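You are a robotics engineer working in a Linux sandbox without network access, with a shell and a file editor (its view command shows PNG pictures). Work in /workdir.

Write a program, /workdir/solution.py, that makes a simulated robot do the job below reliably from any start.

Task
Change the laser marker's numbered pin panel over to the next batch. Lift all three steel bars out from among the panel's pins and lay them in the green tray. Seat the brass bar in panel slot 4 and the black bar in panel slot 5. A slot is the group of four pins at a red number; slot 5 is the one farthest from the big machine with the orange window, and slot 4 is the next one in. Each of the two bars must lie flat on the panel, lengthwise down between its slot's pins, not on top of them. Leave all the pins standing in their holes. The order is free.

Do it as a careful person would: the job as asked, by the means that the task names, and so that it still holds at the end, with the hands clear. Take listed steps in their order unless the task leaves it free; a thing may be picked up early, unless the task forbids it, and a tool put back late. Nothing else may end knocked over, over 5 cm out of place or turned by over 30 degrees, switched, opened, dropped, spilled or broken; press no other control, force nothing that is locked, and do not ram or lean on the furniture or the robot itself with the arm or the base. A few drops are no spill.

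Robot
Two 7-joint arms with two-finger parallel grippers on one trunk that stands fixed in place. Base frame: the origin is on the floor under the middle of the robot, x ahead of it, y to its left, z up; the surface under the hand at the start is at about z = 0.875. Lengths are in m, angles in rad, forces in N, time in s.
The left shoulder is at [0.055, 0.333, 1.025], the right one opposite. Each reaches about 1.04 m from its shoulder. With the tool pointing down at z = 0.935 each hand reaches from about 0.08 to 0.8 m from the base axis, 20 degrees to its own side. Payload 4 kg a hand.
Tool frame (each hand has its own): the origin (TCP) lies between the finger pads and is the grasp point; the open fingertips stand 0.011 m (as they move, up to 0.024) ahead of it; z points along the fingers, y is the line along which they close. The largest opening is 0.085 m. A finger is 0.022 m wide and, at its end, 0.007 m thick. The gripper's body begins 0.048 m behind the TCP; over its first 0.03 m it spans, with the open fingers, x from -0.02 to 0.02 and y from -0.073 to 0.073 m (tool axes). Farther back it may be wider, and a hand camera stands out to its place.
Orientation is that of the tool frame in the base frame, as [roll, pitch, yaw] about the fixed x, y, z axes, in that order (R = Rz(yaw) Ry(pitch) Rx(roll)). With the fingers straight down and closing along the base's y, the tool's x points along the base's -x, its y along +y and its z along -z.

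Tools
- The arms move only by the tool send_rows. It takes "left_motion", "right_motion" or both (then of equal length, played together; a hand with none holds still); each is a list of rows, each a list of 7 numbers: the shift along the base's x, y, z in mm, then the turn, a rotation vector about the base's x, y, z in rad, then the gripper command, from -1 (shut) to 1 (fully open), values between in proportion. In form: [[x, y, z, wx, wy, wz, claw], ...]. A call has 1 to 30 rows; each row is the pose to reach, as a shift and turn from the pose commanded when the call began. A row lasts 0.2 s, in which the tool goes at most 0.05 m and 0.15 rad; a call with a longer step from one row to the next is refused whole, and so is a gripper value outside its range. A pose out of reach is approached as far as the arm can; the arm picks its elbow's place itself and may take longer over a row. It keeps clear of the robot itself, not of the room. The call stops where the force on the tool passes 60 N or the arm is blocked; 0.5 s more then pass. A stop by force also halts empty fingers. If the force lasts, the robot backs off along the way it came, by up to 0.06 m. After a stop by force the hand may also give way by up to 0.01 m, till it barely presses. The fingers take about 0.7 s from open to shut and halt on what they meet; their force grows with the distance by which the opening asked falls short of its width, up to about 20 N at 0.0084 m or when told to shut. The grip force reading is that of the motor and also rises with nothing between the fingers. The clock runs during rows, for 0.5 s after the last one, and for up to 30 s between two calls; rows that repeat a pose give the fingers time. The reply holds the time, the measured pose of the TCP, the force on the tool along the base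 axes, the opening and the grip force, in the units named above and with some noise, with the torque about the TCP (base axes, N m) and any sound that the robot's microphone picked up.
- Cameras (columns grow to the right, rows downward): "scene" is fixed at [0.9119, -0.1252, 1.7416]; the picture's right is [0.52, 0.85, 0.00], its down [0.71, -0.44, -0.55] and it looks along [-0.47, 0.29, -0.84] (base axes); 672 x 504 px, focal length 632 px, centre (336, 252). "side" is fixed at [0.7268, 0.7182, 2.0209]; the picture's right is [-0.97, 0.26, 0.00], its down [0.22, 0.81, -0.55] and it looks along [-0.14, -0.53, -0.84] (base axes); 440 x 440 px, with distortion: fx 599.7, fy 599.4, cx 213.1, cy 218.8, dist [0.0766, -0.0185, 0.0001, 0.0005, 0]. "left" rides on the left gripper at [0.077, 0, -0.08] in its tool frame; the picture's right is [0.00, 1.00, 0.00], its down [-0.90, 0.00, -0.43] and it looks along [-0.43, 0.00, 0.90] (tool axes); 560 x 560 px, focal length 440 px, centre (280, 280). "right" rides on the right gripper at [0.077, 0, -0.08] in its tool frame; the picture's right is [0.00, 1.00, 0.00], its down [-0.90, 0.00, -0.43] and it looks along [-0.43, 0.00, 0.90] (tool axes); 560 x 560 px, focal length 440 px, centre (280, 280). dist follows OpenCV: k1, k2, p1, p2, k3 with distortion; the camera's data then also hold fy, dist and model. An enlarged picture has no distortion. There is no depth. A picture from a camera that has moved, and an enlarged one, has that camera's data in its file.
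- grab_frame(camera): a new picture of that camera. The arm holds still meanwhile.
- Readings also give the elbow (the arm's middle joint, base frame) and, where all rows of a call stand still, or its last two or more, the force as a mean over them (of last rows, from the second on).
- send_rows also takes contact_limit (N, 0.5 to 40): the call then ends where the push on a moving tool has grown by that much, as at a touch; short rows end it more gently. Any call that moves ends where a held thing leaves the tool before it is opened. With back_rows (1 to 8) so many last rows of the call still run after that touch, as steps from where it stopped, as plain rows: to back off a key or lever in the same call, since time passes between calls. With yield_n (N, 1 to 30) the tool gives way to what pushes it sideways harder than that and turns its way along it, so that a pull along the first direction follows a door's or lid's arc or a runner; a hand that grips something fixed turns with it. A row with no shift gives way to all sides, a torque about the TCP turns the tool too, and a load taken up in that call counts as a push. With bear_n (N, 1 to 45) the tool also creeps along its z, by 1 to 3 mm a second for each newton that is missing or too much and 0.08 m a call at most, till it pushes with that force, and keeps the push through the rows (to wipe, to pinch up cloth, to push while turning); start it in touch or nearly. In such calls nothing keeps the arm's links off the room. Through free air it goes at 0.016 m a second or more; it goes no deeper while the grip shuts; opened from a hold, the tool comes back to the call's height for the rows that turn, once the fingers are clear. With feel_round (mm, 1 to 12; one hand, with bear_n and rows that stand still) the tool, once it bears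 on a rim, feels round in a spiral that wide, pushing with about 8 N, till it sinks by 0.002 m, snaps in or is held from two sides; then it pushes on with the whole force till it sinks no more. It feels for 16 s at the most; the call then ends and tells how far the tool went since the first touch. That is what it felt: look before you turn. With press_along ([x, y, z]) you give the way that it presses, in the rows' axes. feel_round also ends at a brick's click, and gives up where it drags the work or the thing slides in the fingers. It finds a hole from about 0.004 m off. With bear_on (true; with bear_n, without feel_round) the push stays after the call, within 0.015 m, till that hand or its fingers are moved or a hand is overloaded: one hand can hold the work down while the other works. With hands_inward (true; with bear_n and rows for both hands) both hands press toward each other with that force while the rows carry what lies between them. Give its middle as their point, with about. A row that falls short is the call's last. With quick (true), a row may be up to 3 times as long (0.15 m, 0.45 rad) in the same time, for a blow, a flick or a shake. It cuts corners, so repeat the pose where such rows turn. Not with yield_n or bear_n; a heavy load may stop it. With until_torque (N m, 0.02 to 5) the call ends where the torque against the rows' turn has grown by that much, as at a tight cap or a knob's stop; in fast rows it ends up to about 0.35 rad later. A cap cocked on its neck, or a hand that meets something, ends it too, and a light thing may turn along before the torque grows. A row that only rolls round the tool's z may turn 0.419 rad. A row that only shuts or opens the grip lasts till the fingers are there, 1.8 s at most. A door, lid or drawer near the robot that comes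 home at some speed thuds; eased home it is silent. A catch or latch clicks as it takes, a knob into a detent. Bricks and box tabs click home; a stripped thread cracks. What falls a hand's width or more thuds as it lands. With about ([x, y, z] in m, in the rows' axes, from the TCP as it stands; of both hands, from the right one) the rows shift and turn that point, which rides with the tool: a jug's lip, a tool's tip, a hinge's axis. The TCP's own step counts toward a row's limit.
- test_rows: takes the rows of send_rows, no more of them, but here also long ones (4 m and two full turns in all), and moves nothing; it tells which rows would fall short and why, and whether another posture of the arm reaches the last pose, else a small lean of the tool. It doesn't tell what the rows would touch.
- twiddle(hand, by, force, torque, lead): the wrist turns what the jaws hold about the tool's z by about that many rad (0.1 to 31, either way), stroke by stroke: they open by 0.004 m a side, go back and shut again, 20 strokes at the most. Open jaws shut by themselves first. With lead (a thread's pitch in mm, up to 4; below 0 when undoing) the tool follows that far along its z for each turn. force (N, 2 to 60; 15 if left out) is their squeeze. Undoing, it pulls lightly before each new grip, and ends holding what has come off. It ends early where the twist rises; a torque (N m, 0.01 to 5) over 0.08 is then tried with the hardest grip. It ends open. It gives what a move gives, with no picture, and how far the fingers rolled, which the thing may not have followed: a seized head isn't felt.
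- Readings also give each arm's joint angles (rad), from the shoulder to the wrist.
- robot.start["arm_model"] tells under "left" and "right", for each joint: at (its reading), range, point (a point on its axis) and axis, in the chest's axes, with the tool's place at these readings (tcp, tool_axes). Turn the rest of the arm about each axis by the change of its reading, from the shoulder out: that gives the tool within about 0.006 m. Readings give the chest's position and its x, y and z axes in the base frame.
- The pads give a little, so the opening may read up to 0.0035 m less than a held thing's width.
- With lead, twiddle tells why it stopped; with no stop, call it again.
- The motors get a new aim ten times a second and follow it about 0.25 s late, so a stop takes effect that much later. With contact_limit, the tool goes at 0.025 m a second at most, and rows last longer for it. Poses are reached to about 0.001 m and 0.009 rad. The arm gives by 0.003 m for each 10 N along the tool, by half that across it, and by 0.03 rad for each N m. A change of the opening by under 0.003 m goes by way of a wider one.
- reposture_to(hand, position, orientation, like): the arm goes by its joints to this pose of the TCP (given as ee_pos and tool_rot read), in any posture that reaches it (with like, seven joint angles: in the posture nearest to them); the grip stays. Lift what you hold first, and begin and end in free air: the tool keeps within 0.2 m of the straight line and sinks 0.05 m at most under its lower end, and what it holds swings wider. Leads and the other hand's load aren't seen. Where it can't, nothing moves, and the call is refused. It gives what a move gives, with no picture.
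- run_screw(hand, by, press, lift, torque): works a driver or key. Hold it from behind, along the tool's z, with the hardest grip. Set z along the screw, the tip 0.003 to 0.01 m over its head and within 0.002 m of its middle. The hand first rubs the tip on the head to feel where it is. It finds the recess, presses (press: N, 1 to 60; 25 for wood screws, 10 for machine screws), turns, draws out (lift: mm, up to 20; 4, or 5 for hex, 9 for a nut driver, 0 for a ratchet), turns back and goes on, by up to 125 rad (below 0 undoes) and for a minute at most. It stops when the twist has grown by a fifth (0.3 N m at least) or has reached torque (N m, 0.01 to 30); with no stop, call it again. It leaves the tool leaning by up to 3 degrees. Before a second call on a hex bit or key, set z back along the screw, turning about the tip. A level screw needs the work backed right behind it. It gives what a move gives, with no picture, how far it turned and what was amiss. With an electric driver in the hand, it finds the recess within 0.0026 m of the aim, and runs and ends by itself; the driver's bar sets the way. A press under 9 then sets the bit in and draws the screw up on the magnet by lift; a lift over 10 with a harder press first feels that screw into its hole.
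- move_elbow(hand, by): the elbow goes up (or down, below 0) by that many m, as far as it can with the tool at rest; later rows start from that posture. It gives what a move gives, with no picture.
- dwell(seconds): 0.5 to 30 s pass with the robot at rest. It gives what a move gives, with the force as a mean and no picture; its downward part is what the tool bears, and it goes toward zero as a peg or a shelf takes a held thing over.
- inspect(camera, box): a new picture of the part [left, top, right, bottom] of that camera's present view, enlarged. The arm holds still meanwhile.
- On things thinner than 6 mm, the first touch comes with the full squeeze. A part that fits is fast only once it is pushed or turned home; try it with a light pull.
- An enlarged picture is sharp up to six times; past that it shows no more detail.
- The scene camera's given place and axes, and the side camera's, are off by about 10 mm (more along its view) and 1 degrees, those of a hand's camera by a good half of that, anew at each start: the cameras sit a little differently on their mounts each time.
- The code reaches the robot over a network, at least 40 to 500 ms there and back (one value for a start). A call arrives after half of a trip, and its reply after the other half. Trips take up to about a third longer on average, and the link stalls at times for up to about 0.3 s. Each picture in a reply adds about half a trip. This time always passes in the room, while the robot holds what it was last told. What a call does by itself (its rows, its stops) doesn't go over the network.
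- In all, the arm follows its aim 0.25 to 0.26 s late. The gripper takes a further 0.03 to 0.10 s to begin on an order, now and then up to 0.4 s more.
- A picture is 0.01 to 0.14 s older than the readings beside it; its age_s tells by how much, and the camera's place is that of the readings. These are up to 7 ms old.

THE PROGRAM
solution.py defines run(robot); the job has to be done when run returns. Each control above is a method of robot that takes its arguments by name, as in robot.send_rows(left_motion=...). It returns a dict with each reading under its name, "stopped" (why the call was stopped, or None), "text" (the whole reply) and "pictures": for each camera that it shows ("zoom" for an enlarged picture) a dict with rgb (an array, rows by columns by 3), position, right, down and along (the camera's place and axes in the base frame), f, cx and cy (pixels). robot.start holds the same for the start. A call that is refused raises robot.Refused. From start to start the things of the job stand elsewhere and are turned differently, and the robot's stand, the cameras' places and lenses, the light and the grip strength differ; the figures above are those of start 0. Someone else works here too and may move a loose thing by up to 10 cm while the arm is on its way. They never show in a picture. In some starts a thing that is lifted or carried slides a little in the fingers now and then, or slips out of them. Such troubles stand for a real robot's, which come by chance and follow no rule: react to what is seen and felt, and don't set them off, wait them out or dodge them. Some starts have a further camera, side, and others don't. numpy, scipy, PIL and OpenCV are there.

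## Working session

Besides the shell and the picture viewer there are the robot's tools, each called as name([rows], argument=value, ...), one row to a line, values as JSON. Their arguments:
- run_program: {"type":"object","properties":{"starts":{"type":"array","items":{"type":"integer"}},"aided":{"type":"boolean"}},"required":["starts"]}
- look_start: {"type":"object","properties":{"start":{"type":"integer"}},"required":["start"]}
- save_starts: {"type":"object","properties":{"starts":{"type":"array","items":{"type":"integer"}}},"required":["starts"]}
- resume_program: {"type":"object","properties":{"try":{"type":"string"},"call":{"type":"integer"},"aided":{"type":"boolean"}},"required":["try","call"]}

Start 0 reads:
time: 0.0
left_ee_pos: [0.3663, 0.2781, 1.1526]
left_tool_rot: [-3.142, 0.0, -3.141]
left_wrist_force: [0.9, -0.2, -0.4]
left_wrist_torque: [0.03, 0.02, 0.02]
left_opening: 0.0852
left_gripper_force: 0.1
left_joint angles: [-1.0, 0.494, -1.854, 1.501, 0.482, 1.765, 2.354]
left_elbow: [0.1512, 0.4975, 1.3972]
right_ee_pos: [0.3699, -0.0667, 1.1525]
right_tool_rot: [-3.141, 0.0, -3.14]
right_wrist_force: [-0.8, -0.1, 0.0]
right_wrist_torque: [0.0, 0.01, -0.01]
right_opening: 0.0852
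right_gripper_force: 0.0
right_joint angles: [0.641, 0.227, -0.082, 1.258, 0.017, 1.656, 2.424]
right_elbow: [0.1398, -0.2789, 1.4318]
chest position: [0.0002, 0.0001, 1.0249]
chest axes: [[1.0, 0.0, 0.0], [0.0, 1.0, 0.0], [0.0, 0.0, 1.0]]
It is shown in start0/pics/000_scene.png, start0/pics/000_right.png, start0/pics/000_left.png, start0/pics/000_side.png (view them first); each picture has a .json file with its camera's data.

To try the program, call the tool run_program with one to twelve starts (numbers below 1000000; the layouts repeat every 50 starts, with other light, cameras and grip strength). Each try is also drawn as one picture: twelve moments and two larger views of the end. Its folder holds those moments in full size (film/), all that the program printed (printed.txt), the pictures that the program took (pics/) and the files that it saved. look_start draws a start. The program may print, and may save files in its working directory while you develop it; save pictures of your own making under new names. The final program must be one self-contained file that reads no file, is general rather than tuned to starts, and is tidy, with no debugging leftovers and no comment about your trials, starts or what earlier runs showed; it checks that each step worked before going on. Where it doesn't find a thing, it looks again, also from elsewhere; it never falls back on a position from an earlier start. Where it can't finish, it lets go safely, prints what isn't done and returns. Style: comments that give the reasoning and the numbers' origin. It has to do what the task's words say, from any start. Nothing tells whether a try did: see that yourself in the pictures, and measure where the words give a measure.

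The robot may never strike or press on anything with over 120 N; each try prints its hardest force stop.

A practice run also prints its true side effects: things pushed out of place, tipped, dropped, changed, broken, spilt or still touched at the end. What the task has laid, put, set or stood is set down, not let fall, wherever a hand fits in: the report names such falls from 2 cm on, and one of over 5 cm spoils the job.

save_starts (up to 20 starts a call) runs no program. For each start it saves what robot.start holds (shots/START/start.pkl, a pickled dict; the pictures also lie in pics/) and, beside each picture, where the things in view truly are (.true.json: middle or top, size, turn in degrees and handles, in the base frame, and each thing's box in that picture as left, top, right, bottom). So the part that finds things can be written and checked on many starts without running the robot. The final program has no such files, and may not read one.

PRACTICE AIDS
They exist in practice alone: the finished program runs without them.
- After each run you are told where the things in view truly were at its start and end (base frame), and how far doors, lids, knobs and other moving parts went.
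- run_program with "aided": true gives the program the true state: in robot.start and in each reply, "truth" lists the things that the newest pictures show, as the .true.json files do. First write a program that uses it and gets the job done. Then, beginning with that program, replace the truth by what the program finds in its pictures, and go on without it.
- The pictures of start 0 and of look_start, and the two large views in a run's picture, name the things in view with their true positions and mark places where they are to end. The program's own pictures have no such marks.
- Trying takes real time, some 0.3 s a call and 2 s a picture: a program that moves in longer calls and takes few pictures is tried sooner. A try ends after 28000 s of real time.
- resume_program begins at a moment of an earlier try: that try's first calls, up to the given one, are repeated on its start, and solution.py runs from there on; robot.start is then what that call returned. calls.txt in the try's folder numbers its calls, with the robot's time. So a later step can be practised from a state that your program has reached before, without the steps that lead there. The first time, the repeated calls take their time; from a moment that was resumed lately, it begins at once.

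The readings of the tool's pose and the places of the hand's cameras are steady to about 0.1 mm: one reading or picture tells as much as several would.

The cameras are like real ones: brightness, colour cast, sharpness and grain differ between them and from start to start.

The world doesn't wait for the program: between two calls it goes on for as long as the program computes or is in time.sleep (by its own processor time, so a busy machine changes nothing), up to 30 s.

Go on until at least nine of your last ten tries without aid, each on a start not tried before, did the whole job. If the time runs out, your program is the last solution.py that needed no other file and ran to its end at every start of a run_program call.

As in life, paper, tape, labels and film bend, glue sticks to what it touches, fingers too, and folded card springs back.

```bash
cd /workdir; ls -laR . | head -50; cat start0/pics/*.json; nproc; free -g; python3 -V; python3 -c "import numpy, scipy, cv2, PIL; print(numpy.__version__, scipy.__version__, cv2.__version__, PIL.__version__)"
```

```text
.:
total 16
drwxr-xr-x  4 agent agent 4096 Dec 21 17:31 .
drwxr-xr-x 22 root  root  4096 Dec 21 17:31 ..
drwxr-xr-x  2 agent agent 4096 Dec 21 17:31 pics
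drwxr-xr-x  3 agent agent 4096 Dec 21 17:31 start0

./pics:
total 8
drwxr-xr-x 2 agent agent 4096 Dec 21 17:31 .
drwxr-xr-x 4 agent agent 4096 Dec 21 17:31 ..

./start0:
total 12
drwxr-xr-x 3 agent agent 4096 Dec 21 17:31 .
drwxr-xr-x 4 agent agent 4096 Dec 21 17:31 ..
drwxr-xr-x 2 agent agent 4096 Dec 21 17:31 pics

./start0/pics:
total 1432
drwxr-xr-x 2 agent agent   4096 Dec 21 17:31 .
drwxr-xr-x 3 agent agent   4096 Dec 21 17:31 ..
-rw-r--r-- 1 agent agent    197 Jan  1  1970 000_left.json
-rw-r--r-- 1 agent agent 360501 Jan  1  1970 000_left.png
-rw-r--r-- 1 agent agent    196 Jan  1  1970 000_right.json
-rw-r--r-- 1 agent agent 365990 Jan  1  1970 000_right.png
-rw-r--r-- 1 agent agent    196 Jan  1  1970 000_scene.json
-rw-r--r-- 1 agent agent 412477 Jan  1  1970 000_scene.png
-rw-r--r-- 1 agent agent    276 Jan  1  1970 000_side.json
-rw-r--r-- 1 agent agent 291521 Jan  1  1970 000_side.png
{"position": [0.2888, 0.2776, 1.2323], "right": [-0.0005, 1.0, -0.0008], "down": [0.9026, 0.0008, 0.4305], "along": [0.4305, -0.0005, -0.9026], "f": 440.3, "cx": 280.0, "cy": 280.0, "age_s": 0.035}{"position": [0.292, -0.0674, 1.2322], "right": [-0.0015, 1.0, -0.0004], "down": [0.9028, 0.0015, 0.4302], "along": [0.4302, 0.0003, -0.9028], "f": 440.3, "cx": 280.0, "cy": 280.0, "age_s": 0.045}{"position": [0.9119, -0.1252, 1.7416], "right": [0.5241, 0.8517, 0.0], "down": [0.7129, -0.4387, -0.5472], "along": [-0.466, 0.2867, -0.837], "f": 632.0, "cx": 336.0, "cy": 252.0, "age_s": 0.057}{"position": [0.7268, 0.7182, 2.0209], "right": [-0.9652, 0.2616, 0.0], "down": [0.2186, 0.8062, -0.5498], "along": [-0.1439, -0.5307, -0.8353], "f": 599.7, "cx": 213.1, "cy": 218.8, "fy": 599.4, "dist": [0.0766, -0.0185, 0.0001, 0.0005, 0], "model": "radial", "age_s": 0.027}2
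               total        used        free      shared  buff/cache   available
Mem:               3           0           3           0           0           3
Swap:              0           0           0
Python 3.13.15
2.3.5 1.16.1 4.12.0 12.3.0
```

View /workdir/start0/pics/000_scene.png

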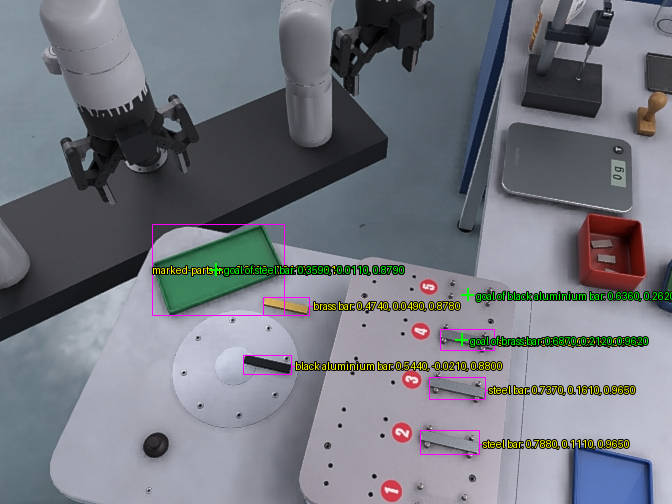

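View /workdir/start0/pics/000_right.png

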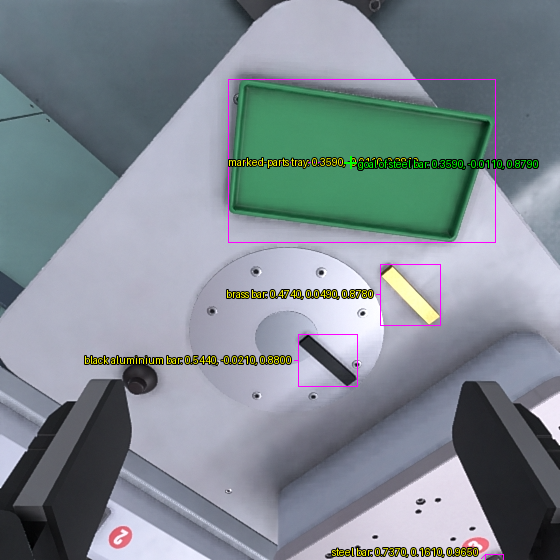

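View /workdir/start0/pics/000_left.png

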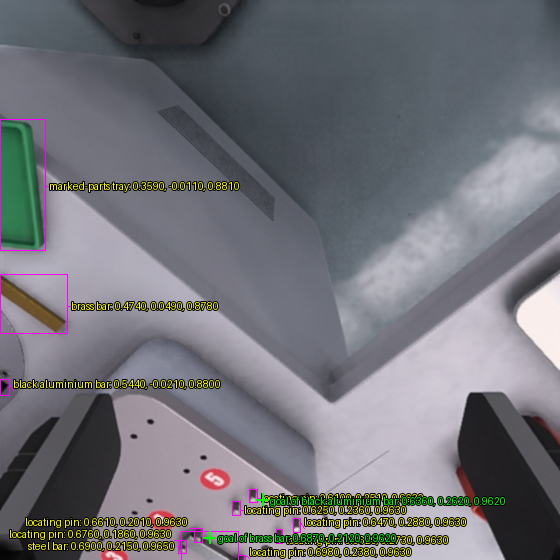

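View /workdir/start0/pics/000_side.png

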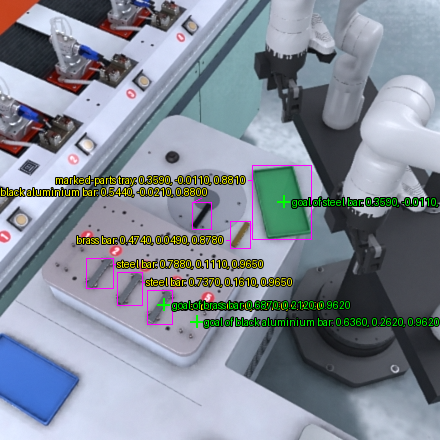

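save_starts(starts=[0,1,2,3,4,5,6,7,8,9,10,11,12,13,14,15,16,17,18,19])

```text
shots/0: start.pkl, pics/000_scene.true.json, pics/000_right.true.json, pics/000_left.true.json, pics/000_side.true.json
shots/1: start.pkl, pics/000_scene.true.json, pics/000_right.true.json, pics/000_left.true.json, pics/000_side.true.json
shots/2: start.pkl, pics/000_scene.true.json, pics/000_right.true.json, pics/000_left.true.json, pics/000_side.true.json
shots/3: start.pkl, pics/000_scene.true.json, pics/000_right.true.json, pics/000_left.true.json, pics/000_side.true.json
shots/4: start.pkl, pics/000_scene.true.json, pics/000_right.true.json, pics/000_left.true.json, pics/000_side.true.json
shots/5: start.pkl, pics/000_scene.true.json, pics/000_right.true.json, pics/000_left.true.json, pics/000_side.true.json
shots/6: start.pkl, pics/000_scene.true.json, pics/000_right.true.json, pics/000_left.true.json, pics/000_side.true.json
shots/7: start.pkl, pics/000_scene.true.json, pics/000_right.true.json, pics/000_left.true.json, pics/000_side.true.json
shots/8: start.pkl, pics/000_scene.true.json, pics/000_right.true.json, pics/000_left.true.json, pics/000_side.true.json
shots/9: start.pkl, pics/000_scene.true.json, pics/000_right.true.json, pics/000_left.true.json, pics/000_side.true.json
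shots/10: start.pkl, pics/000_scene.true.json, pics/000_right.true.json, pics/000_left.true.json, pics/000_side.true.json
shots/11: start.pkl, pics/000_scene.true.json, pics/000_right.true.json, pics/000_left.true.json, pics/000_side.true.json
shots/12: start.pkl, pics/000_scene.true.json, pics/000_right.true.json, pics/000_left.true.json, pics/000_side.true.json
shots/13: start.pkl, pics/000_scene.true.json, pics/000_right.true.json, pics/000_left.true.json, pics/000_side.true.json
shots/14: start.pkl, pics/000_scene.true.json, pics/000_right.true.json, pics/000_left.true.json, pics/000_side.true.json
shots/15: start.pkl, pics/000_scene.true.json, pics/000_right.true.json, pics/000_left.true.json, pics/000_side.true.json
shots/16: start.pkl, pics/000_scene.true.json, pics/000_right.true.json, pics/000_left.true.json, pics/000_side.true.json
shots/17: start.pkl, pics/000_scene.true.json, pics/000_right.true.json, pics/000_left.true.json, pics/000_side.true.json
shots/18: start.pkl, pics/000_scene.true.json, pics/000_right.true.json, pics/000_left.true.json, pics/000_side.true.json
shots/19: start.pkl, pics/000_scene.true.json, pics/000_right.true.json, pics/000_left.true.json, pics/000_side.true.json
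```

```bash
cd /workdir; ls -R shots/0; cat shots/0/pics/000_scene.true.json; echo; cat shots/0/pics/000_left.true.json; echo; python3 -c "
import pickle
d=pickle.load(open('shots/0/start.pkl','rb'))
for k,v in d.items():
    if k=='pictures':
        for c,p in v.items(): print(c,{kk:(vv if kk!='rgb' else vv.shape) for kk,vv in p.items()})
    else: print(k,':',v)
"
```

```text
shots/0:
pics
start.pkl

shots/0/pics:
000_left.json
000_left.png
000_left.true.json
000_right.json
000_right.png
000_right.true.json
000_scene.json
000_scene.png
000_scene.true.json
000_side.json
000_side.png
000_side.true.json
{"time_s": 0.0, "things": [{"name": "steel bar", "centre": [0.69, 0.215, 0.965], "size": [0.013, 0.07, 0.006], "yaw": 135.0, "tilt": 0, "foot_top_z": [0.962, 0.968], "box": [440, 329, 494, 350]}, {"name": "done tray", "top": [0.359, -0.011, 0.879], "size": [0.182, 0.092], "yaw": -97.0}, {"name": "brass bar", "centre": [0.474, 0.049, 0.878], "size": [0.013, 0.07, 0.006], "yaw": 135.0, "tilt": 0, "foot_top_z": [0.875, 0.881], "box": [263, 297, 309, 315]}, {"name": "panel slot 4", "top": [0.687, 0.212, 0.962], "size": [0.015, 0.078], "yaw": 135.0}, {"name": "black aluminium bar", "centre": [0.544, -0.021, 0.88], "size": [0.013, 0.07, 0.006], "yaw": 135.0, "tilt": 0, "foot_top_z": [0.877, 0.883], "box": [243, 355, 291, 374]}, {"name": "panel slot 5", "top": [0.636, 0.262, 0.962], "size": [0.015, 0.078], "yaw": 135.0}, {"name": "steel bar", "centre": [0.737, 0.161, 0.965], "size": [0.013, 0.07, 0.006], "yaw": 135.0, "tilt": 0, "foot_top_z": [0.962, 0.968], "box": [429, 377, 485, 399]}, {"name": "steel bar", "centre": [0.788, 0.111, 0.965], "size": [0.013, 0.07, 0.006], "yaw": 135.0, "tilt": 0, "foot_top_z": [0.962, 0.968], "box": [420, 430, 479, 454]}, {"name": "marked-parts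 tray", "centre": [0.359, -0.011, 0.881], "size": [0.19, 0.1, 0.012], "yaw": -97.0, "tilt": 0, "foot_top_z": [0.875, 0.887], "box": [152, 224, 284, 315]}, {"name": "locating pin", "centre": [0.61, 0.251, 0.963], "size": [0.006, 0.006, 0.017], "yaw": 135.0, "tilt": 0, "foot_top_z": [0.954, 0.971]}, {"name": "locating pin", "centre": [0.625, 0.236, 0.963], "size": [0.006, 0.006, 0.017], "yaw": 135.0, "tilt": 0, "foot_top_z": [0.954, 0.971]}, {"name": "locating pin", "centre": [0.647, 0.288, 0.963], "size": [0.006, 0.006, 0.017], "yaw": 135.0, "tilt": 0, "foot_top_z": [0.954, 0.971]}, {"name": "locating pin", "centre": [0.662, 0.273, 0.963], "size": [0.006, 0.006, 0.017], "yaw": 135.0, "tilt": 0, "foot_top_z": [0.954, 0.971]}, {"name": "locating pin", "centre": [0.661, 0.201, 0.963], "size": [0.006, 0.006, 0.017], "yaw": 135.0, "tilt": 0, "foot_top_z": [0.954, 0.971]}, {"name": "locating pin", "centre": [0.676, 0.186, 0.963], "size": [0.006, 0.006, 0.017], "yaw": 135.0, "tilt": 0, "foot_top_z": [0.954, 0.971]}, {"name": "locating pin", "centre": [0.698, 0.238, 0.963], "size": [0.006, 0.006, 0.017], "yaw": 135.0, "tilt": 0, "foot_top_z": [0.954, 0.971]}]}
{"time_s": 0.0, "things": [{"name": "steel bar", "centre": [0.69, 0.215, 0.965], "size": [0.013, 0.07, 0.006], "yaw": 135.0, "tilt": 0, "foot_top_z": [0.962, 0.968], "box": [181, 531, 238, 560]}, {"name": "done tray", "top": [0.359, -0.011, 0.879], "size": [0.182, 0.092], "yaw": -97.0}, {"name": "brass bar", "centre": [0.474, 0.049, 0.878], "size": [0.013, 0.07, 0.006], "yaw": 135.0, "tilt": 0, "foot_top_z": [0.875, 0.881], "box": [0, 274, 67, 333]}, {"name": "panel slot 4", "top": [0.687, 0.212, 0.962], "size": [0.015, 0.078], "yaw": 135.0}, {"name": "black aluminium bar", "centre": [0.544, -0.021, 0.88], "size": [0.013, 0.07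, 0.006], "yaw": 135.0, "tilt": 0, "foot_top_z": [0.877, 0.883], "box": [0, 379, 9, 395]}, {"name": "panel slot 5", "top": [0.636, 0.262, 0.962], "size": [0.015, 0.078], "yaw": 135.0}, {"name": "steel bar", "centre": [0.737, 0.161, 0.965], "size": [0.013, 0.07, 0.006], "yaw": 135.0, "tilt": 0, "foot_top_z": [0.962, 0.968]}, {"name": "steel bar", "centre": [0.788, 0.111, 0.965], "size": [0.013, 0.07, 0.006], "yaw": 135.0, "tilt": 0, "foot_top_z": [0.962, 0.968]}, {"name": "marked-parts tray", "centre": [0.359, -0.011, 0.881], "size": [0.19, 0.1, 0.012], "yaw": -97.0, "tilt": 0, "foot_top_z": [0.875, 0.887], "box": [0, 119, 45, 250]}, {"name": "locating pin", "centre": [0.61, 0.251, 0.963], "size": [0.006, 0.006, 0.017], "yaw": 135.0, "tilt": 0, "foot_top_z": [0.954, 0.971], "box": [249, 489, 257, 502]}, {"name": "locating pin", "centre": [0.625, 0.236, 0.963], "size": [0.006, 0.006, 0.017], "yaw": 135.0, "tilt": 0, "foot_top_z": [0.954, 0.971], "box": [232, 501, 240, 515]}, {"name": "locating pin", "centre": [0.647, 0.288, 0.963], "size": [0.006, 0.006, 0.017], "yaw": 135.0, "tilt": 0, "foot_top_z": [0.954, 0.971], "box": [293, 518, 300, 532]}, {"name": "locating pin", "centre": [0.662, 0.273, 0.963], "size": [0.006, 0.006, 0.017], "yaw": 135.0, "tilt": 0, "foot_top_z": [0.954, 0.971], "box": [276, 529, 282, 543]}, {"name": "locating pin", "centre": [0.661, 0.201, 0.963], "size": [0.006, 0.006, 0.017], "yaw": 135.0, "tilt": 0, "foot_top_z": [0.954, 0.971], "box": [194, 528, 202, 542]}, {"name": "locating pin", "centre": [0.676, 0.186, 0.963], "size": [0.006, 0.006, 0.017], "yaw": 135.0, "tilt": 0, "foot_top_z": [0.954, 0.971], "box": [178, 540, 186, 553]}, {"name": "locating pin", "centre": [0.698, 0.238, 0.963], "size": [0.006, 0.006, 0.017], "yaw": 135.0, "tilt": 0, "foot_top_z":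 [0.954, 0.971], "box": [238, 555, 245, 560]}]}
stopped : None
text : time: 0.0
left_ee_pos: [0.3663, 0.2781, 1.1526]
left_tool_rot: [-3.142, 0.0, -3.141]
left_wrist_force: [0.9, -0.2, -0.4]
left_wrist_torque: [0.03, 0.02, 0.02]
left_opening: 0.0852
left_gripper_force: 0.1
left_joint angles: [-1.0, 0.494, -1.854, 1.501, 0.482, 1.765, 2.354]
left_elbow: [0.1512, 0.4975, 1.3972]
right_ee_pos: [0.3699, -0.0667, 1.1525]
right_tool_rot: [-3.141, 0.0, -3.14]
right_wrist_force: [-0.8, -0.1, 0.0]
right_wrist_torque: [0.0, 0.01, -0.01]
right_opening: 0.0852
right_gripper_force: 0.0
right_joint angles: [0.641, 0.227, -0.082, 1.258, 0.017, 1.656, 2.424]
right_elbow: [0.1398, -0.2789, 1.4318]
chest position: [0.0002, 0.0001, 1.0249]
chest axes: [[1.0, 0.0, 0.0], [0.0, 1.0, 0.0], [0.0, 0.0, 1.0]]
time : 0.0
left_ee_pos : [0.3663, 0.2781, 1.1526]
left_tool_rot : [-3.142, 0.0, -3.141]
left_wrist_force : [0.9, -0.2, -0.4]
left_wrist_torque : [0.03, 0.02, 0.02]
left_opening : 0.0852
left_gripper_force : 0.1
left_joint angles : [-1.0, 0.494, -1.854, 1.501, 0.482, 1.765, 2.354]
left_elbow : [0.1512, 0.4975, 1.3972]
right_ee_pos : [0.3699, -0.0667, 1.1525]
right_tool_rot : [-3.141, 0.0, -3.14]
right_wrist_force : [-0.8, -0.1, 0.0]
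right_wrist_torque : [0.0, 0.01, -0.01]
right_opening : 0.0852
right_gripper_force : 0.0
right_joint angles : [0.641, 0.227, -0.082, 1.258, 0.017, 1.656, 2.424]
right_elbow : [0.1398, -0.2789, 1.4318]
chest position : [0.0002, 0.0001, 1.0249]
chest axes : [[1.0, 0.0, 0.0], [0.0, 1.0, 0.0], [0.0, 0.0, 1.0]]
scene {'position': array([ 0.9119, -0.1252,  1.7416]), 'right': array([0.5241, 0.8517, 0.    ]), 'down': array([ 0.7129, -0.4387, -0.5472]), 'along': array([-0.466 ,  0.2867, -0.837 ]), 'f': 632.0, 'cx': 336.0, 'cy': 252.0, 'age_s': 0.057, 'rgb': (504, 672, 3)}
right {'position': array([ 0.292 , -0.0674,  1.2322]), 'right': array([-1.5e-03,  1.0e+00, -4.0e-04]), 'down': array([0.9028, 0.0015, 0.4302]), 'along': array([ 4.302e-01,  3.000e-04, -9.028e-01]), 'f': 440.3, 'cx': 280.0, 'cy': 280.0, 'age_s': 0.045, 'rgb': (560, 560, 3)}
left {'position': array([0.2888, 0.2776, 1.2323]), 'right': array([-5.e-04,  1.e+00, -8.e-04]), 'down': array([9.026e-01, 8.000e-04, 4.305e-01]), 'along': array([ 4.305e-01, -5.000e-04, -9.026e-01]), 'f': 440.3, 'cx': 280.0, 'cy': 280.0, 'age_s': 0.035, 'rgb': (560, 560, 3)}
side {'position': array([0.7268, 0.7182, 2.0209]), 'right': array([-0.9652,  0.2616,  0.    ]), 'down': array([ 0.2186,  0.8062, -0.5498]), 'along': array([-0.1439, -0.5307, -0.8353]), 'f': 599.7, 'cx': 213.1, 'cy': 218.8, 'fy': 599.4, 'dist': array([ 0.0766, -0.0185,  0.0001,  0.0005,  0.    ]), 'model': 'radial', 'age_s': 0.027, 'rgb': (440, 440, 3)}
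arm_model : {'left': {'at': [-1.0006, 0.49306, -1.85354, 1.50063, 0.48223, 1.7654, 2.35375], 'range': [[-3.05433, 3.05433], [-2.19911, 2.19911], [-3.05433, 3.05433], [0.03491, 2.53073], [-3.05433, 3.05433], [-2.04204, 2.04204], [-3.05433, 3.05433]], 'point': [[0.06, 0.33, -0.1284], [0.0555, 0.3329, 0.0], [0.1039, 0.4202, 0.1853], [0.1532, 0.5004, 0.3735], [0.293, 0.3519, 0.4167], [0.3662, 0.2781, 0.4372], [0.3662, 0.278, 0.2698]], 'axis': [[0.0, 0.0, -1.0], [-0.8418, 0.5398, 0.0], [0.2555, 0.3985, 0.8809], [0.6914, 0.5615, -0.4546], [0.692, -0.6955, 0.1934], [0.7088, 0.7054, 0.0005], [0.0004, 0.0002, -1.0]], 'slides': [False, False, False, False, False, False, False], 'tcp': [0.3662, 0.278, 0.1277], 'tool_axes': [[-1.0, 0.0, -0.0004], [0.0, 1.0, 0.0002], [0.0004, 0.0002, -1.0]]}, 'right': {'at': [0.64054, 0.22672, -0.08186, 1.25908, 0.0178, 1.65614, 2.42391], 'range': [[-3.05433, 3.05433], [-2.19911, 2.19911], [-3.05433, 3.05433], [0.03491, 2.53073], [-3.05433, 3.05433], [-2.04204, 2.04204], [-3.05433, 3.05433]], 'point': [[0.06, -0.33, -0.1284], [0.0632, -0.3343, 0.0], [0.1049, -0.3112, 0.205], [0.1386, -0.2781, 0.4101], [0.2907, -0.1366, 0.4281], [0.3701, -0.067, 0.4372], [0.37, -0.0668, 0.2697]], 'axis': [[0.0, 0.0, 1.0], [-0.5976, 0.8018, 0.0], [-0.1802, -0.1343, -0.9744], [-0.6594, 0.7516, 0.0184], [-0.75, -0.6559, -0.0857], [-0.6583, 0.7527, 0.0006], [0.0, -0.0007, 1.0]], 'slides': [False, False, False, False, False, False, False], 'tcp': [0.37, -0.0667, 0.1277], 'tool_axes': [[-1.0, -0.0009, 0.0], [-0.0009, 1.0, 0.0007], [0.0, 0.0007, -1.0]]}}
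```

save_starts(starts=[20,21,22,23,24,25,26,27,28,29])

```text
shots/20: start.pkl, pics/000_scene.true.json, pics/000_right.true.json, pics/000_left.true.json, pics/000_side.true.json
shots/21: start.pkl, pics/000_scene.true.json, pics/000_right.true.json, pics/000_left.true.json, pics/000_side.true.json
shots/22: start.pkl, pics/000_scene.true.json, pics/000_right.true.json, pics/000_left.true.json, pics/000_side.true.json
shots/23: start.pkl, pics/000_scene.true.json, pics/000_right.true.json, pics/000_left.true.json, pics/000_side.true.json
shots/24: start.pkl, pics/000_scene.true.json, pics/000_right.true.json, pics/000_left.true.json, pics/000_side.true.json
shots/25: start.pkl, pics/000_scene.true.json, pics/000_right.true.json, pics/000_left.true.json, pics/000_side.true.json
shots/26: start.pkl, pics/000_scene.true.json, pics/000_right.true.json, pics/000_left.true.json, pics/000_side.true.json
shots/27: start.pkl, pics/000_scene.true.json, pics/000_right.true.json, pics/000_left.true.json, pics/000_side.true.json
shots/28: start.pkl, pics/000_scene.true.json, pics/000_right.true.json, pics/000_left.true.json, pics/000_side.true.json
shots/29: start.pkl, pics/000_scene.true.json, pics/000_right.true.json, pics/000_left.true.json, pics/000_side.true.json
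```

```bash
cd /workdir; cat > summ.py <<'E'
import pickle,json,glob,sys
for s in range(30):
    d=pickle.load(open(f'shots/{s}/start.pkl','rb'))
    th={}
    for f in glob.glob(f'shots/{s}/pics/*.true.json'):
        for t in json.load(open(f))['things']:
            th[(t['name'],tuple(t.get('centre',t.get('top'))))]=t
    print('==',s,list(d['pictures']),d['left_ee_pos'],d['right_ee_pos'],d['left_tool_rot'],d['right_tool_rot'],d['chest position'])
    for k in sorted(th):
        t=th[k]
        if 'pin' in k[0] or k[0]=='done tray': continue
        print('   ',k,t['size'],t['yaw'],t.get('tilt'))
E
python3 summ.py | head -150; python3 -c "
import pickle
d=pickle.load(open('shots/0/start.pkl','rb'));print(d.keys())"
```

```text
== 0 ['scene', 'right', 'left', 'side'] [0.3663, 0.2781, 1.1526] [0.3699, -0.0667, 1.1525] [-3.142, 0.0, -3.141] [-3.141, 0.0, -3.14] [0.0002, 0.0001, 1.0249]
    ('black aluminium bar', (0.544, -0.021, 0.88)) [0.013, 0.07, 0.006] 135.0 0
    ('brass bar', (0.474, 0.049, 0.878)) [0.013, 0.07, 0.006] 135.0 0
    ('marked-parts tray', (0.359, -0.011, 0.881)) [0.19, 0.1, 0.012] -97.0 0
    ('panel slot 4', (0.687, 0.212, 0.962)) [0.015, 0.078] 135.0 None
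    ('panel slot 5', (0.636, 0.262, 0.962)) [0.015, 0.078] 135.0 None
    ('steel bar', (0.69, 0.215, 0.965)) [0.013, 0.07, 0.006] 135.0 0
    ('steel bar', (0.737, 0.161, 0.965)) [0.013, 0.07, 0.006] 135.0 0
    ('steel bar', (0.788, 0.111, 0.965)) [0.013, 0.07, 0.006] 135.0 0
== 1 ['scene', 'right', 'left', 'side'] [0.4019, 0.2239, 1.1802] [0.3648, -0.0916, 1.1526] [-3.14, 0.001, -3.141] [-3.141, 0.0, 3.142] [0.0001, -0.0002, 1.0248]
    ('black aluminium bar', (0.563, -0.014, 0.88)) [0.013, 0.07, 0.006] 15.0 0
    ('brass bar', (0.474, 0.049, 0.878)) [0.013, 0.07, 0.006] 135.0 0
    ('marked-parts tray', (0.468, -0.12, 0.883)) [0.19, 0.1, 0.012] -150.0 0
    ('panel slot 4', (0.687, 0.212, 0.962)) [0.015, 0.078] 135.0 None
    ('panel slot 5', (0.636, 0.262, 0.962)) [0.015, 0.078] 135.0 None
    ('steel bar', (0.69, 0.215, 0.965)) [0.013, 0.07, 0.006] 135.0 0
    ('steel bar', (0.737, 0.161, 0.965)) [0.013, 0.07, 0.006] 135.0 0
    ('steel bar', (0.788, 0.111, 0.965)) [0.013, 0.07, 0.006] 135.0 0
== 2 ['scene', 'right', 'left', 'side'] [0.2793, 0.6028, 1.208] [0.3665, -0.085, 1.1525] [-3.142, 0.0, -3.141] [3.141, 0.0, -3.142] [0.0002, 0.0001, 1.0249]
    ('black aluminium bar', (0.54, 0.001, 0.88)) [0.013, 0.07, 0.006] -108.0 0
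    ('brass bar', (0.474, 0.049, 0.878)) [0.013, 0.07, 0.006] 135.0 0
    ('degreaser spray', (0.216, 0.81, 1.01)) [0.111, 0.058, 0.27] -60.0 0
dict_keys(['stopped', 'text', 'time', 'left_ee_pos', 'left_tool_rot', 'left_wrist_force', 'left_wrist_torque', 'left_opening', 'left_gripper_force', 'left_joint angles', 'left_elbow', 'right_ee_pos', 'right_tool_rot', 'right_wrist_force', 'right_wrist_torque', 'right_opening', 'right_gripper_force', 'right_joint angles', 'right_elbow', 'chest position', 'chest axes', 'pictures', 'arm_model'])Traceback (most recent call last):
  File "/workdir/summ.py", line 12, in <module>
    print('   ',k,t['size'],t['yaw'],t.get('tilt'))
                  ~^^^^^^^^
KeyError: 'size'
```

```bash
cd /workdir; cat > summ.py <<'E'
import pickle,json,glob,sys
for s in range(30):
    d=pickle.load(open(f'shots/{s}/start.pkl','rb'))
    th={}
    for f in glob.glob(f'shots/{s}/pics/*.true.json'):
        for t in json.load(open(f))['things']:
            th[(t['name'],tuple(t.get('centre',t.get('top',[0]))))]=t
    print('==',s,'side' in d['pictures'],d['left_ee_pos'],d['right_ee_pos'])
    o=[]
    for k in sorted(th):
        t=th[k]
        if 'pin' in k[0] or k[0]=='done tray': continue
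        o.append(f"{k[0][:12]}{k[1]} {t.get('yaw')}"+(f" T{t['tilt']}" if t.get('tilt') else ''))
    print('   ','; '.join(o))
E
python3 summ.py
python3 - <<'E'
import pickle,numpy as np,cv2
ims=[]
for s in range(12):
    d=pickle.load(open(f'/workdir/shots/{s}/start.pkl','rb'))
    im=d['pictures']['scene']['rgb'][:,:,::-1].copy()
    im=cv2.resize(im,(504,378),interpolation=cv2.INTER_AREA)
    cv2.putText(im,str(s),(5,25),0,1,(0,255,255),2)
    ims.append(im)
cv2.imwrite('/workdir/m1.png',np.vstack([np.hstack(ims[i*4:i*4+4]) for i in range(3)]))
E
```

```text
== 0 True [0.3663, 0.2781, 1.1526] [0.3699, -0.0667, 1.1525]
    black alumin(0.544, -0.021, 0.88) 135.0; brass bar(0.474, 0.049, 0.878) 135.0; marked-parts(0.359, -0.011, 0.881) -97.0; panel slot 4(0.687, 0.212, 0.962) 135.0; panel slot 5(0.636, 0.262, 0.962) 135.0; steel bar(0.69, 0.215, 0.965) 135.0; steel bar(0.737, 0.161, 0.965) 135.0; steel bar(0.788, 0.111, 0.965) 135.0
== 1 True [0.4019, 0.2239, 1.1802] [0.3648, -0.0916, 1.1526]
    black alumin(0.563, -0.014, 0.88) 15.0; brass bar(0.474, 0.049, 0.878) 135.0; marked-parts(0.468, -0.12, 0.883) -150.0; panel slot 4(0.687, 0.212, 0.962) 135.0; panel slot 5(0.636, 0.262, 0.962) 135.0; steel bar(0.69, 0.215, 0.965) 135.0; steel bar(0.737, 0.161, 0.965) 135.0; steel bar(0.788, 0.111, 0.965) 135.0
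== 2 True [0.2793, 0.6028, 1.208] [0.3665, -0.085, 1.1525]
    black alumin(0.54, 0.001, 0.88) -108.0; brass bar(0.474, 0.049, 0.878) 135.0; degreaser sp(0.216, 0.81, 1.01) -60.0; gauge lever(0.321, 0.788, 1.07) None; gauge plunge(0.356, 0.752, 1.012) None; glass cleane(0.146, 0.955, 1.1) None; marked-parts(0.435, -0.115, 0.883) 140.0 T1; panel slot 4(0.687, 0.212, 0.962) 135.0; panel slot 5(0.636, 0.262, 0.962) 135.0; parts scale(0.495, 0.608, 0.884) 135.0; parts scale (0.517, 0.708, 0.894) None; steel bar(0.69, 0.215, 0.965) 135.0; steel bar(0.737, 0.161, 0.965) 135.0; steel bar(0.788, 0.111, 0.965) 135.0; thickness ga(0.339, 0.735, 0.98) 135.0
== 3 True [0.4246, 0.3395, 1.1521] [0.3676, -0.0797, 1.1949]
    black alumin(0.544, -0.021, 0.88) 135.0; brass bar(0.474, 0.049, 0.878) 135.0; marked-parts(0.372, -0.02, 0.881) 72.0; panel slot 4(0.687, 0.212, 0.962) 135.0; panel slot 5(0.636, 0.262, 0.962) 135.0; steel bar(0.69, 0.215, 0.965) 135.0; steel bar(0.737, 0.161, 0.965) 135.0; steel bar(0.788, 0.111, 0.965) 135.0
== 4 True [0.3777, 0.2622, 1.1526] [0.3631, -0.0983, 1.1526]
    black alumin(0.552, -0.007, 0.88) -34.0; brass bar(0.474, 0.049, 0.878) 135.0; marked-parts(0.621, -0.162, 0.882) -55.0 T1; panel slot 4(0.687, 0.212, 0.962) 135.0; panel slot 5(0.636, 0.262, 0.962) 135.0; steel bar(0.69, 0.215, 0.965) 135.0; steel bar(0.737, 0.161, 0.965) 135.0; steel bar(0.788, 0.111, 0.965) 135.0
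== 5 True [0.3404, 0.1598, 1.2167] [0.3667, -0.0843, 1.1766]
    black alumin(0.571, -0.071, 0.88) -119.0; brass bar(0.509, 0.014, 0.878) 135.0; marked-parts(0.484, -0.223, 0.881) 157.0; panel slot 4(0.722, 0.176, 0.962) 135.0; panel slot 5(0.672, 0.227, 0.962) 135.0; steel bar(0.725, 0.179, 0.965) 135.0; steel bar(0.773, 0.126, 0.965) 135.0; steel bar(0.823, 0.075, 0.965) 135.0
== 6 True [0.3251, 0.1893, 1.2152] [0.368, -0.0775, 1.1915]
    black alumin(0.566, -0.056, 0.88) 57.0; brass bar(0.509, 0.014, 0.878) 135.0; marked-parts(0.418, -0.086, 0.882) -48.0 T1; panel slot 4(0.722, 0.176, 0.962) 135.0; panel slot 5(0.672, 0.227, 0.962) 135.0; steel bar(0.725, 0.179, 0.965) 135.0; steel bar(0.773, 0.126, 0.965) 135.0; steel bar(0.823, 0.075, 0.965) 135.0
== 7 True [0.4048, 0.2183, 1.1526] [0.3719, -0.0549, 1.1527]
    black alumin(0.52, -0.043, 0.88) -48.0; brass bar(0.474, 0.049, 0.878) 135.0; marked-parts(0.373, -0.002, 0.882) -59.0 T1; panel slot 4(0.687, 0.212, 0.962) 135.0; panel slot 5(0.636, 0.262, 0.962) 135.0; steel bar(0.69, 0.215, 0.965) 135.0; steel bar(0.737, 0.161, 0.965) 135.0; steel bar(0.788, 0.111, 0.965) 135.0
== 8 True [0.3565, 0.291, 1.1746] [0.3718, -0.0566, 1.1524]
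    black alumin(0.597, 0.033, 0.88) 143.0; brass bar(0.509, 0.085, 0.878) 135.0; marked-parts(0.453, -0.1, 0.882) -82.0 T1; panel slot 4(0.722, 0.247, 0.962) 135.0; panel slot 5(0.672, 0.298, 0.962) 135.0; steel bar(0.725, 0.25, 0.965) 135.0; steel bar(0.773, 0.197, 0.965) 135.0; steel bar(0.823, 0.146, 0.965) 135.0
== 9 True [0.3593, 0.2868, 1.2214] [0.3688, -0.0722, 1.1525]
    black alumin(0.544, -0.021, 0.88) 135.0; brass bar(0.474, 0.049, 0.878) 135.0; marked-parts(0.355, -0.078, 0.882) -175.0 T1; panel slot 4(0.687, 0.212, 0.962) 135.0; panel slot 5(0.636, 0.262, 0.962) 135.0; steel bar(0.69, 0.215, 0.965) 135.0; steel bar(0.737, 0.161, 0.965) 135.0; steel bar(0.788, 0.111, 0.965) 135.0
== 10 True [0.3736, 0.2688, 1.1525] [0.3666, -0.0836, 1.203]
    black alumin(0.544, -0.021, 0.88) 135.0; brass bar(0.474, 0.049, 0.878) 135.0; panel slot 4(0.687, 0.212, 0.962) 135.0; panel slot 5(0.636, 0.262, 0.962) 135.0; steel bar(0.69, 0.215, 0.965) 135.0; steel bar(0.737, 0.161, 0.965) 135.0; steel bar(0.788, 0.111, 0.965) 135.0
== 11 True [0.3295, 0.1815, 1.188] [0.3564, -0.1198, 1.1832]
    black alumin(0.544, -0.021, 0.88) 135.0; brass bar(0.474, 0.049, 0.878) 135.0; marked-parts(0.48, -0.176, 0.883) -102.0 T1; panel slot 4(0.687, 0.212, 0.962) 135.0; panel slot 5(0.636, 0.262, 0.962) 135.0; steel bar(0.69, 0.215, 0.965) 135.0; steel bar(0.737, 0.161, 0.965) 135.0; steel bar(0.788, 0.111, 0.965) 135.0
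== 12 True [0.3637, 0.2815, 1.1524] [0.3702, -0.0664, 1.1526]
    black alumin(0.58, 0.014, 0.88) 135.0; brass bar(0.509, 0.085, 0.878) 135.0; marked-parts(0.411, 0.032, 0.882) -61.0 T1; panel slot 4(0.722, 0.247, 0.962) 135.0; panel slot 5(0.672, 0.298, 0.962) 135.0; steel bar(0.725, 0.25, 0.965) 135.0; steel bar(0.773, 0.196, 0.965) 135.0; steel bar(0.823, 0.146, 0.965) 135.0
== 13 True [0.3987, 0.2291, 1.1729] [0.3547, -0.1249, 1.1773]
    black alumin(0.585, -0.076, 0.88) 67.0; brass bar(0.509, 0.014, 0.878) 135.0; marked-parts(0.37, -0.045, 0.881) -155.0; panel slot 4(0.722, 0.176, 0.962) 135.0; panel slot 5(0.672, 0.227, 0.962) 135.0; steel bar(0.725, 0.179, 0.965) 135.0; steel bar(0.773, 0.126, 0.965) 135.0; steel bar(0.823, 0.075, 0.965) 135.0
== 14 True [0.4234, 0.1796, 1.1528] [0.3622, -0.1016, 1.1818]
    black alumin(0.58, -0.057, 0.88) 135.0; brass bar(0.509, 0.014, 0.878) 135.0; panel slot 4(0.722, 0.176, 0.962) 135.0; panel slot 5(0.672, 0.227, 0.962) 135.0; steel bar(0.725, 0.179, 0.965) 135.0; steel bar(0.773, 0.126, 0.965) 135.0; steel bar(0.823, 0.075, 0.965) 135.0
== 15 True [0.416, 0.196, 1.1528] [0.3567, -0.1191, 1.1524]
    black alumin(0.582, -0.046, 0.88) 97.0; brass bar(0.509, 0.014, 0.878) 135.0; marked-parts(0.517, -0.224, 0.882) 42.0 T1; panel slot 4(0.722, 0.176, 0.962) 135.0; panel slot 5(0.672, 0.227, 0.962) 135.0; steel bar(0.725, 0.179, 0.965) 135.0; steel bar(0.773, 0.126, 0.965) 135.0; steel bar(0.823, 0.075, 0.965) 135.0
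== 16 True [0.3689, 0.2746, 1.177] [0.3701, -0.0675, 1.1905]
    black alumin(0.58, 0.014, 0.88) 135.0; brass bar(0.509, 0.085, 0.878) 135.0; marked-parts(0.394, -0.005, 0.881) 80.0; panel slot 4(0.722, 0.247, 0.962) 135.0; panel slot 5(0.672, 0.298, 0.962) 135.0; steel bar(0.725, 0.25, 0.965) 135.0; steel bar(0.773, 0.197, 0.965) 135.0; steel bar(0.823, 0.146, 0.965) 135.0
== 17 True [0.3734, 0.2681, 1.1865] [0.4559, -0.0581, 1.1527]
    black alumin(0.544, -0.021, 0.88) 135.0; brass bar(0.474, 0.049, 0.878) 135.0; marked-parts(0.358, -0.045, 0.882) -42.0 T1; panel slot 4(0.687, 0.212, 0.962) 135.0; panel slot 5(0.636, 0.262, 0.962) 135.0; steel bar(0.69, 0.215, 0.965) 135.0; steel bar(0.737, 0.161, 0.965) 135.0; steel bar(0.788, 0.111, 0.965) 135.0
== 18 True [0.3749, 0.266, 1.1524] [0.3722, -0.0548, 1.1524]
    black alumin(0.527, -0.019, 0.88) -93.0; brass bar(0.474, 0.049, 0.878) 135.0; marked-parts(0.46, -0.155, 0.883) 174.0 T1; panel slot 4(0.687, 0.212, 0.962) 135.0; panel slot 5(0.636, 0.262, 0.962) 135.0; steel bar(0.69, 0.215, 0.965) 135.0; steel bar(0.737, 0.161, 0.965) 135.0; steel bar(0.788, 0.111, 0.965) 135.0
== 19 True [0.3904, 0.2429, 1.1527] [0.3726, -0.053, 1.1988]
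    black alumin(0.521, -0.036, 0.88) -178.0; brass bar(0.474, 0.049, 0.878) 135.0; panel slot 4(0.687, 0.212, 0.962) 135.0; panel slot 5(0.636, 0.262, 0.962) 135.0; steel bar(0.69, 0.215, 0.965) 135.0; steel bar(0.737, 0.161, 0.965) 135.0; steel bar(0.788, 0.111, 0.965) 135.0
== 20 True [0.3836, 0.2542, 1.1866] [0.3578, -0.1166, 1.1821]
    black alumin(0.615, -0.021, 0.88) 135.0; brass bar(0.544, 0.049, 0.878) 135.0; marked-parts(0.419, -0.046, 0.881) -105.0; panel slot 4(0.758, 0.212, 0.962) 135.0; panel slot 5(0.707, 0.262, 0.962) 135.0; steel bar(0.76, 0.215, 0.965) 135.0; steel bar(0.808, 0.161, 0.965) 135.0; steel bar(0.859, 0.111, 0.965) 135.0
== 21 True [0.405, 0.218, 1.1525] [0.3591, -0.111, 1.1769]
    black alumin(0.532, -0.051, 0.88) -13.0; brass bar(0.474, 0.049, 0.878) 135.0; marked-parts(0.435, -0.113, 0.883) 128.0 T2; panel slot 4(0.687, 0.212, 0.962) 135.0; panel slot 5(0.636, 0.262, 0.962) 135.0; steel bar(0.69, 0.215, 0.965) 135.0; steel bar(0.737, 0.161, 0.965) 135.0; steel bar(0.788, 0.111, 0.965) 135.0
== 22 True [0.3202, 0.1978, 1.2352] [0.3709, -0.0621, 1.1527]
    black alumin(0.544, -0.021, 0.88) 135.0; brass bar(0.474, 0.049, 0.878) 135.0; marked-parts(0.387, -0.061, 0.882) -137.0 T1; panel slot 4(0.687, 0.212, 0.962) 135.0; panel slot 5(0.636, 0.262, 0.962) 135.0; steel bar(0.69, 0.215, 0.965) 135.0; steel bar(0.737, 0.161, 0.965) 135.0; steel bar(0.788, 0.111, 0.965) 135.0
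== 23 True [0.2729, 0.608, 1.1525] [0.3682, -0.0762, 1.1525]
    black alumin(0.562, -0.016, 0.88) 179.0; brass bar(0.474, 0.049, 0.878) 135.0; degreaser sp(0.216, 0.81, 1.01) -60.0; gauge plunge(0.356, 0.752, 1.012) None; glass cleane(0.156, 0.919, 1.01) -75.0; marked-parts(0.489, -0.178, 0.883) -85.0 T1; panel slot 4(0.687, 0.212, 0.962) 135.0; panel slot 5(0.636, 0.262, 0.962) 135.0; parts scale(0.495, 0.608, 0.884) 135.0; parts scale (0.517, 0.708, 0.894) None; steel bar(0.69, 0.215, 0.965) 135.0; steel bar(0.737, 0.161, 0.965) 135.0; steel bar(0.788, 0.111, 0.965) 135.0; thickness ga(0.339, 0.735, 0.98) 135.0
== 24 True [0.3156, 0.2048, 1.2224] [0.3697, -0.0678, 1.1524]
    black alumin(0.544, -0.021, 0.88) 135.0; brass bar(0.474, 0.049, 0.878) 135.0; marked-parts(0.454, -0.168, 0.882) -82.0 T1; panel slot 4(0.687, 0.212, 0.962) 135.0; panel slot 5(0.636, 0.262, 0.962) 135.0; steel bar(0.69, 0.215, 0.965) 135.0; steel bar(0.737, 0.161, 0.965) 135.0; steel bar(0.788, 0.111, 0.965) 135.0
== 25 True [0.296, 0.5887, 1.196] [0.3598, -0.1094, 1.1526]
    black alumin(0.593, -0.046, 0.88) 167.0; brass bar(0.509, 0.014, 0.878) 135.0; degreaser sp(0.251, 0.774, 1.01) -60.0; gauge lever(0.356, 0.753, 1.07) None; gauge plunge(0.392, 0.717, 1.012) None; glass cleane(0.191, 0.884, 1.01) -75.0; glass cleane(0.181, 0.919, 1.1) None; marked-parts(0.44, -0.149, 0.882) 133.0 T1; panel slot 4(0.722, 0.176, 0.962) 135.0; panel slot 5(0.672, 0.227, 0.962) 135.0; parts scale(0.53, 0.573, 0.884) 135.0; steel bar(0.725, 0.179, 0.965) 135.0; steel bar(0.773, 0.126, 0.965) 135.0; steel bar(0.823, 0.075, 0.965) 135.0; thickness ga(0.375, 0.7, 0.98) 135.0
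== 26 True [0.3003, 0.2265, 1.2325] [0.3698, -0.0666, 1.1526]
    black alumin(0.556, 0.035, 0.88) -158.0; brass bar(0.474, 0.12, 0.878) 135.0; marked-parts(0.398, -0.056, 0.882) -69.0 T1; panel slot 4(0.687, 0.282, 0.962) 135.0; panel slot 5(0.636, 0.333, 0.962) 135.0; steel bar(0.69, 0.285, 0.965) 135.0; steel bar(0.737, 0.232, 0.965) 135.0; steel bar(0.788, 0.181, 0.965) 135.0
== 27 True [0.3199, 0.1983, 1.2152] [0.3696, -0.07, 1.1527]
    black alumin(0.56, -0.011, 0.88) 121.0; brass bar(0.474, 0.049, 0.878) 135.0; marked-parts(0.421, -0.132, 0.882) 148.0 T1; panel slot 4(0.687, 0.212, 0.962) 135.0; panel slot 5(0.636, 0.262, 0.962) 135.0; steel bar(0.69, 0.215, 0.965) 135.0; steel bar(0.737, 0.161, 0.965) 135.0; steel bar(0.788, 0.111, 0.965) 135.0
== 28 True [0.4147, 0.1987, 1.1526] [0.3523, -0.1314, 1.1525]
    black alumin(0.568, -0.047, 0.88) -94.0; brass bar(0.509, 0.014, 0.878) 135.0; marked-parts(0.463, -0.17, 0.882) 84.0 T1; panel slot 4(0.722, 0.176, 0.962) 135.0; panel slot 5(0.672, 0.227, 0.962) 135.0; steel bar(0.725, 0.179, 0.965) 135.0; steel bar(0.773, 0.126, 0.965) 135.0; steel bar(0.823, 0.075, 0.965) 135.0
== 29 True [0.3547, 0.293, 1.1808] [0.3695, -0.0688, 1.1525]
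    black alumin(0.525, -0.035, 0.88) -60.0; brass bar(0.475, 0.049, 0.878) 133.0; marked-parts(0.375, 0.045, 0.881) 38.0; panel slot 4(0.687, 0.212, 0.962) 135.0; panel slot 5(0.636, 0.262, 0.962) 135.0; steel bar(0.69, 0.215, 0.965) 135.0; steel bar(0.737, 0.161, 0.965) 135.0; steel bar(0.788, 0.111, 0.965) 135.0
```

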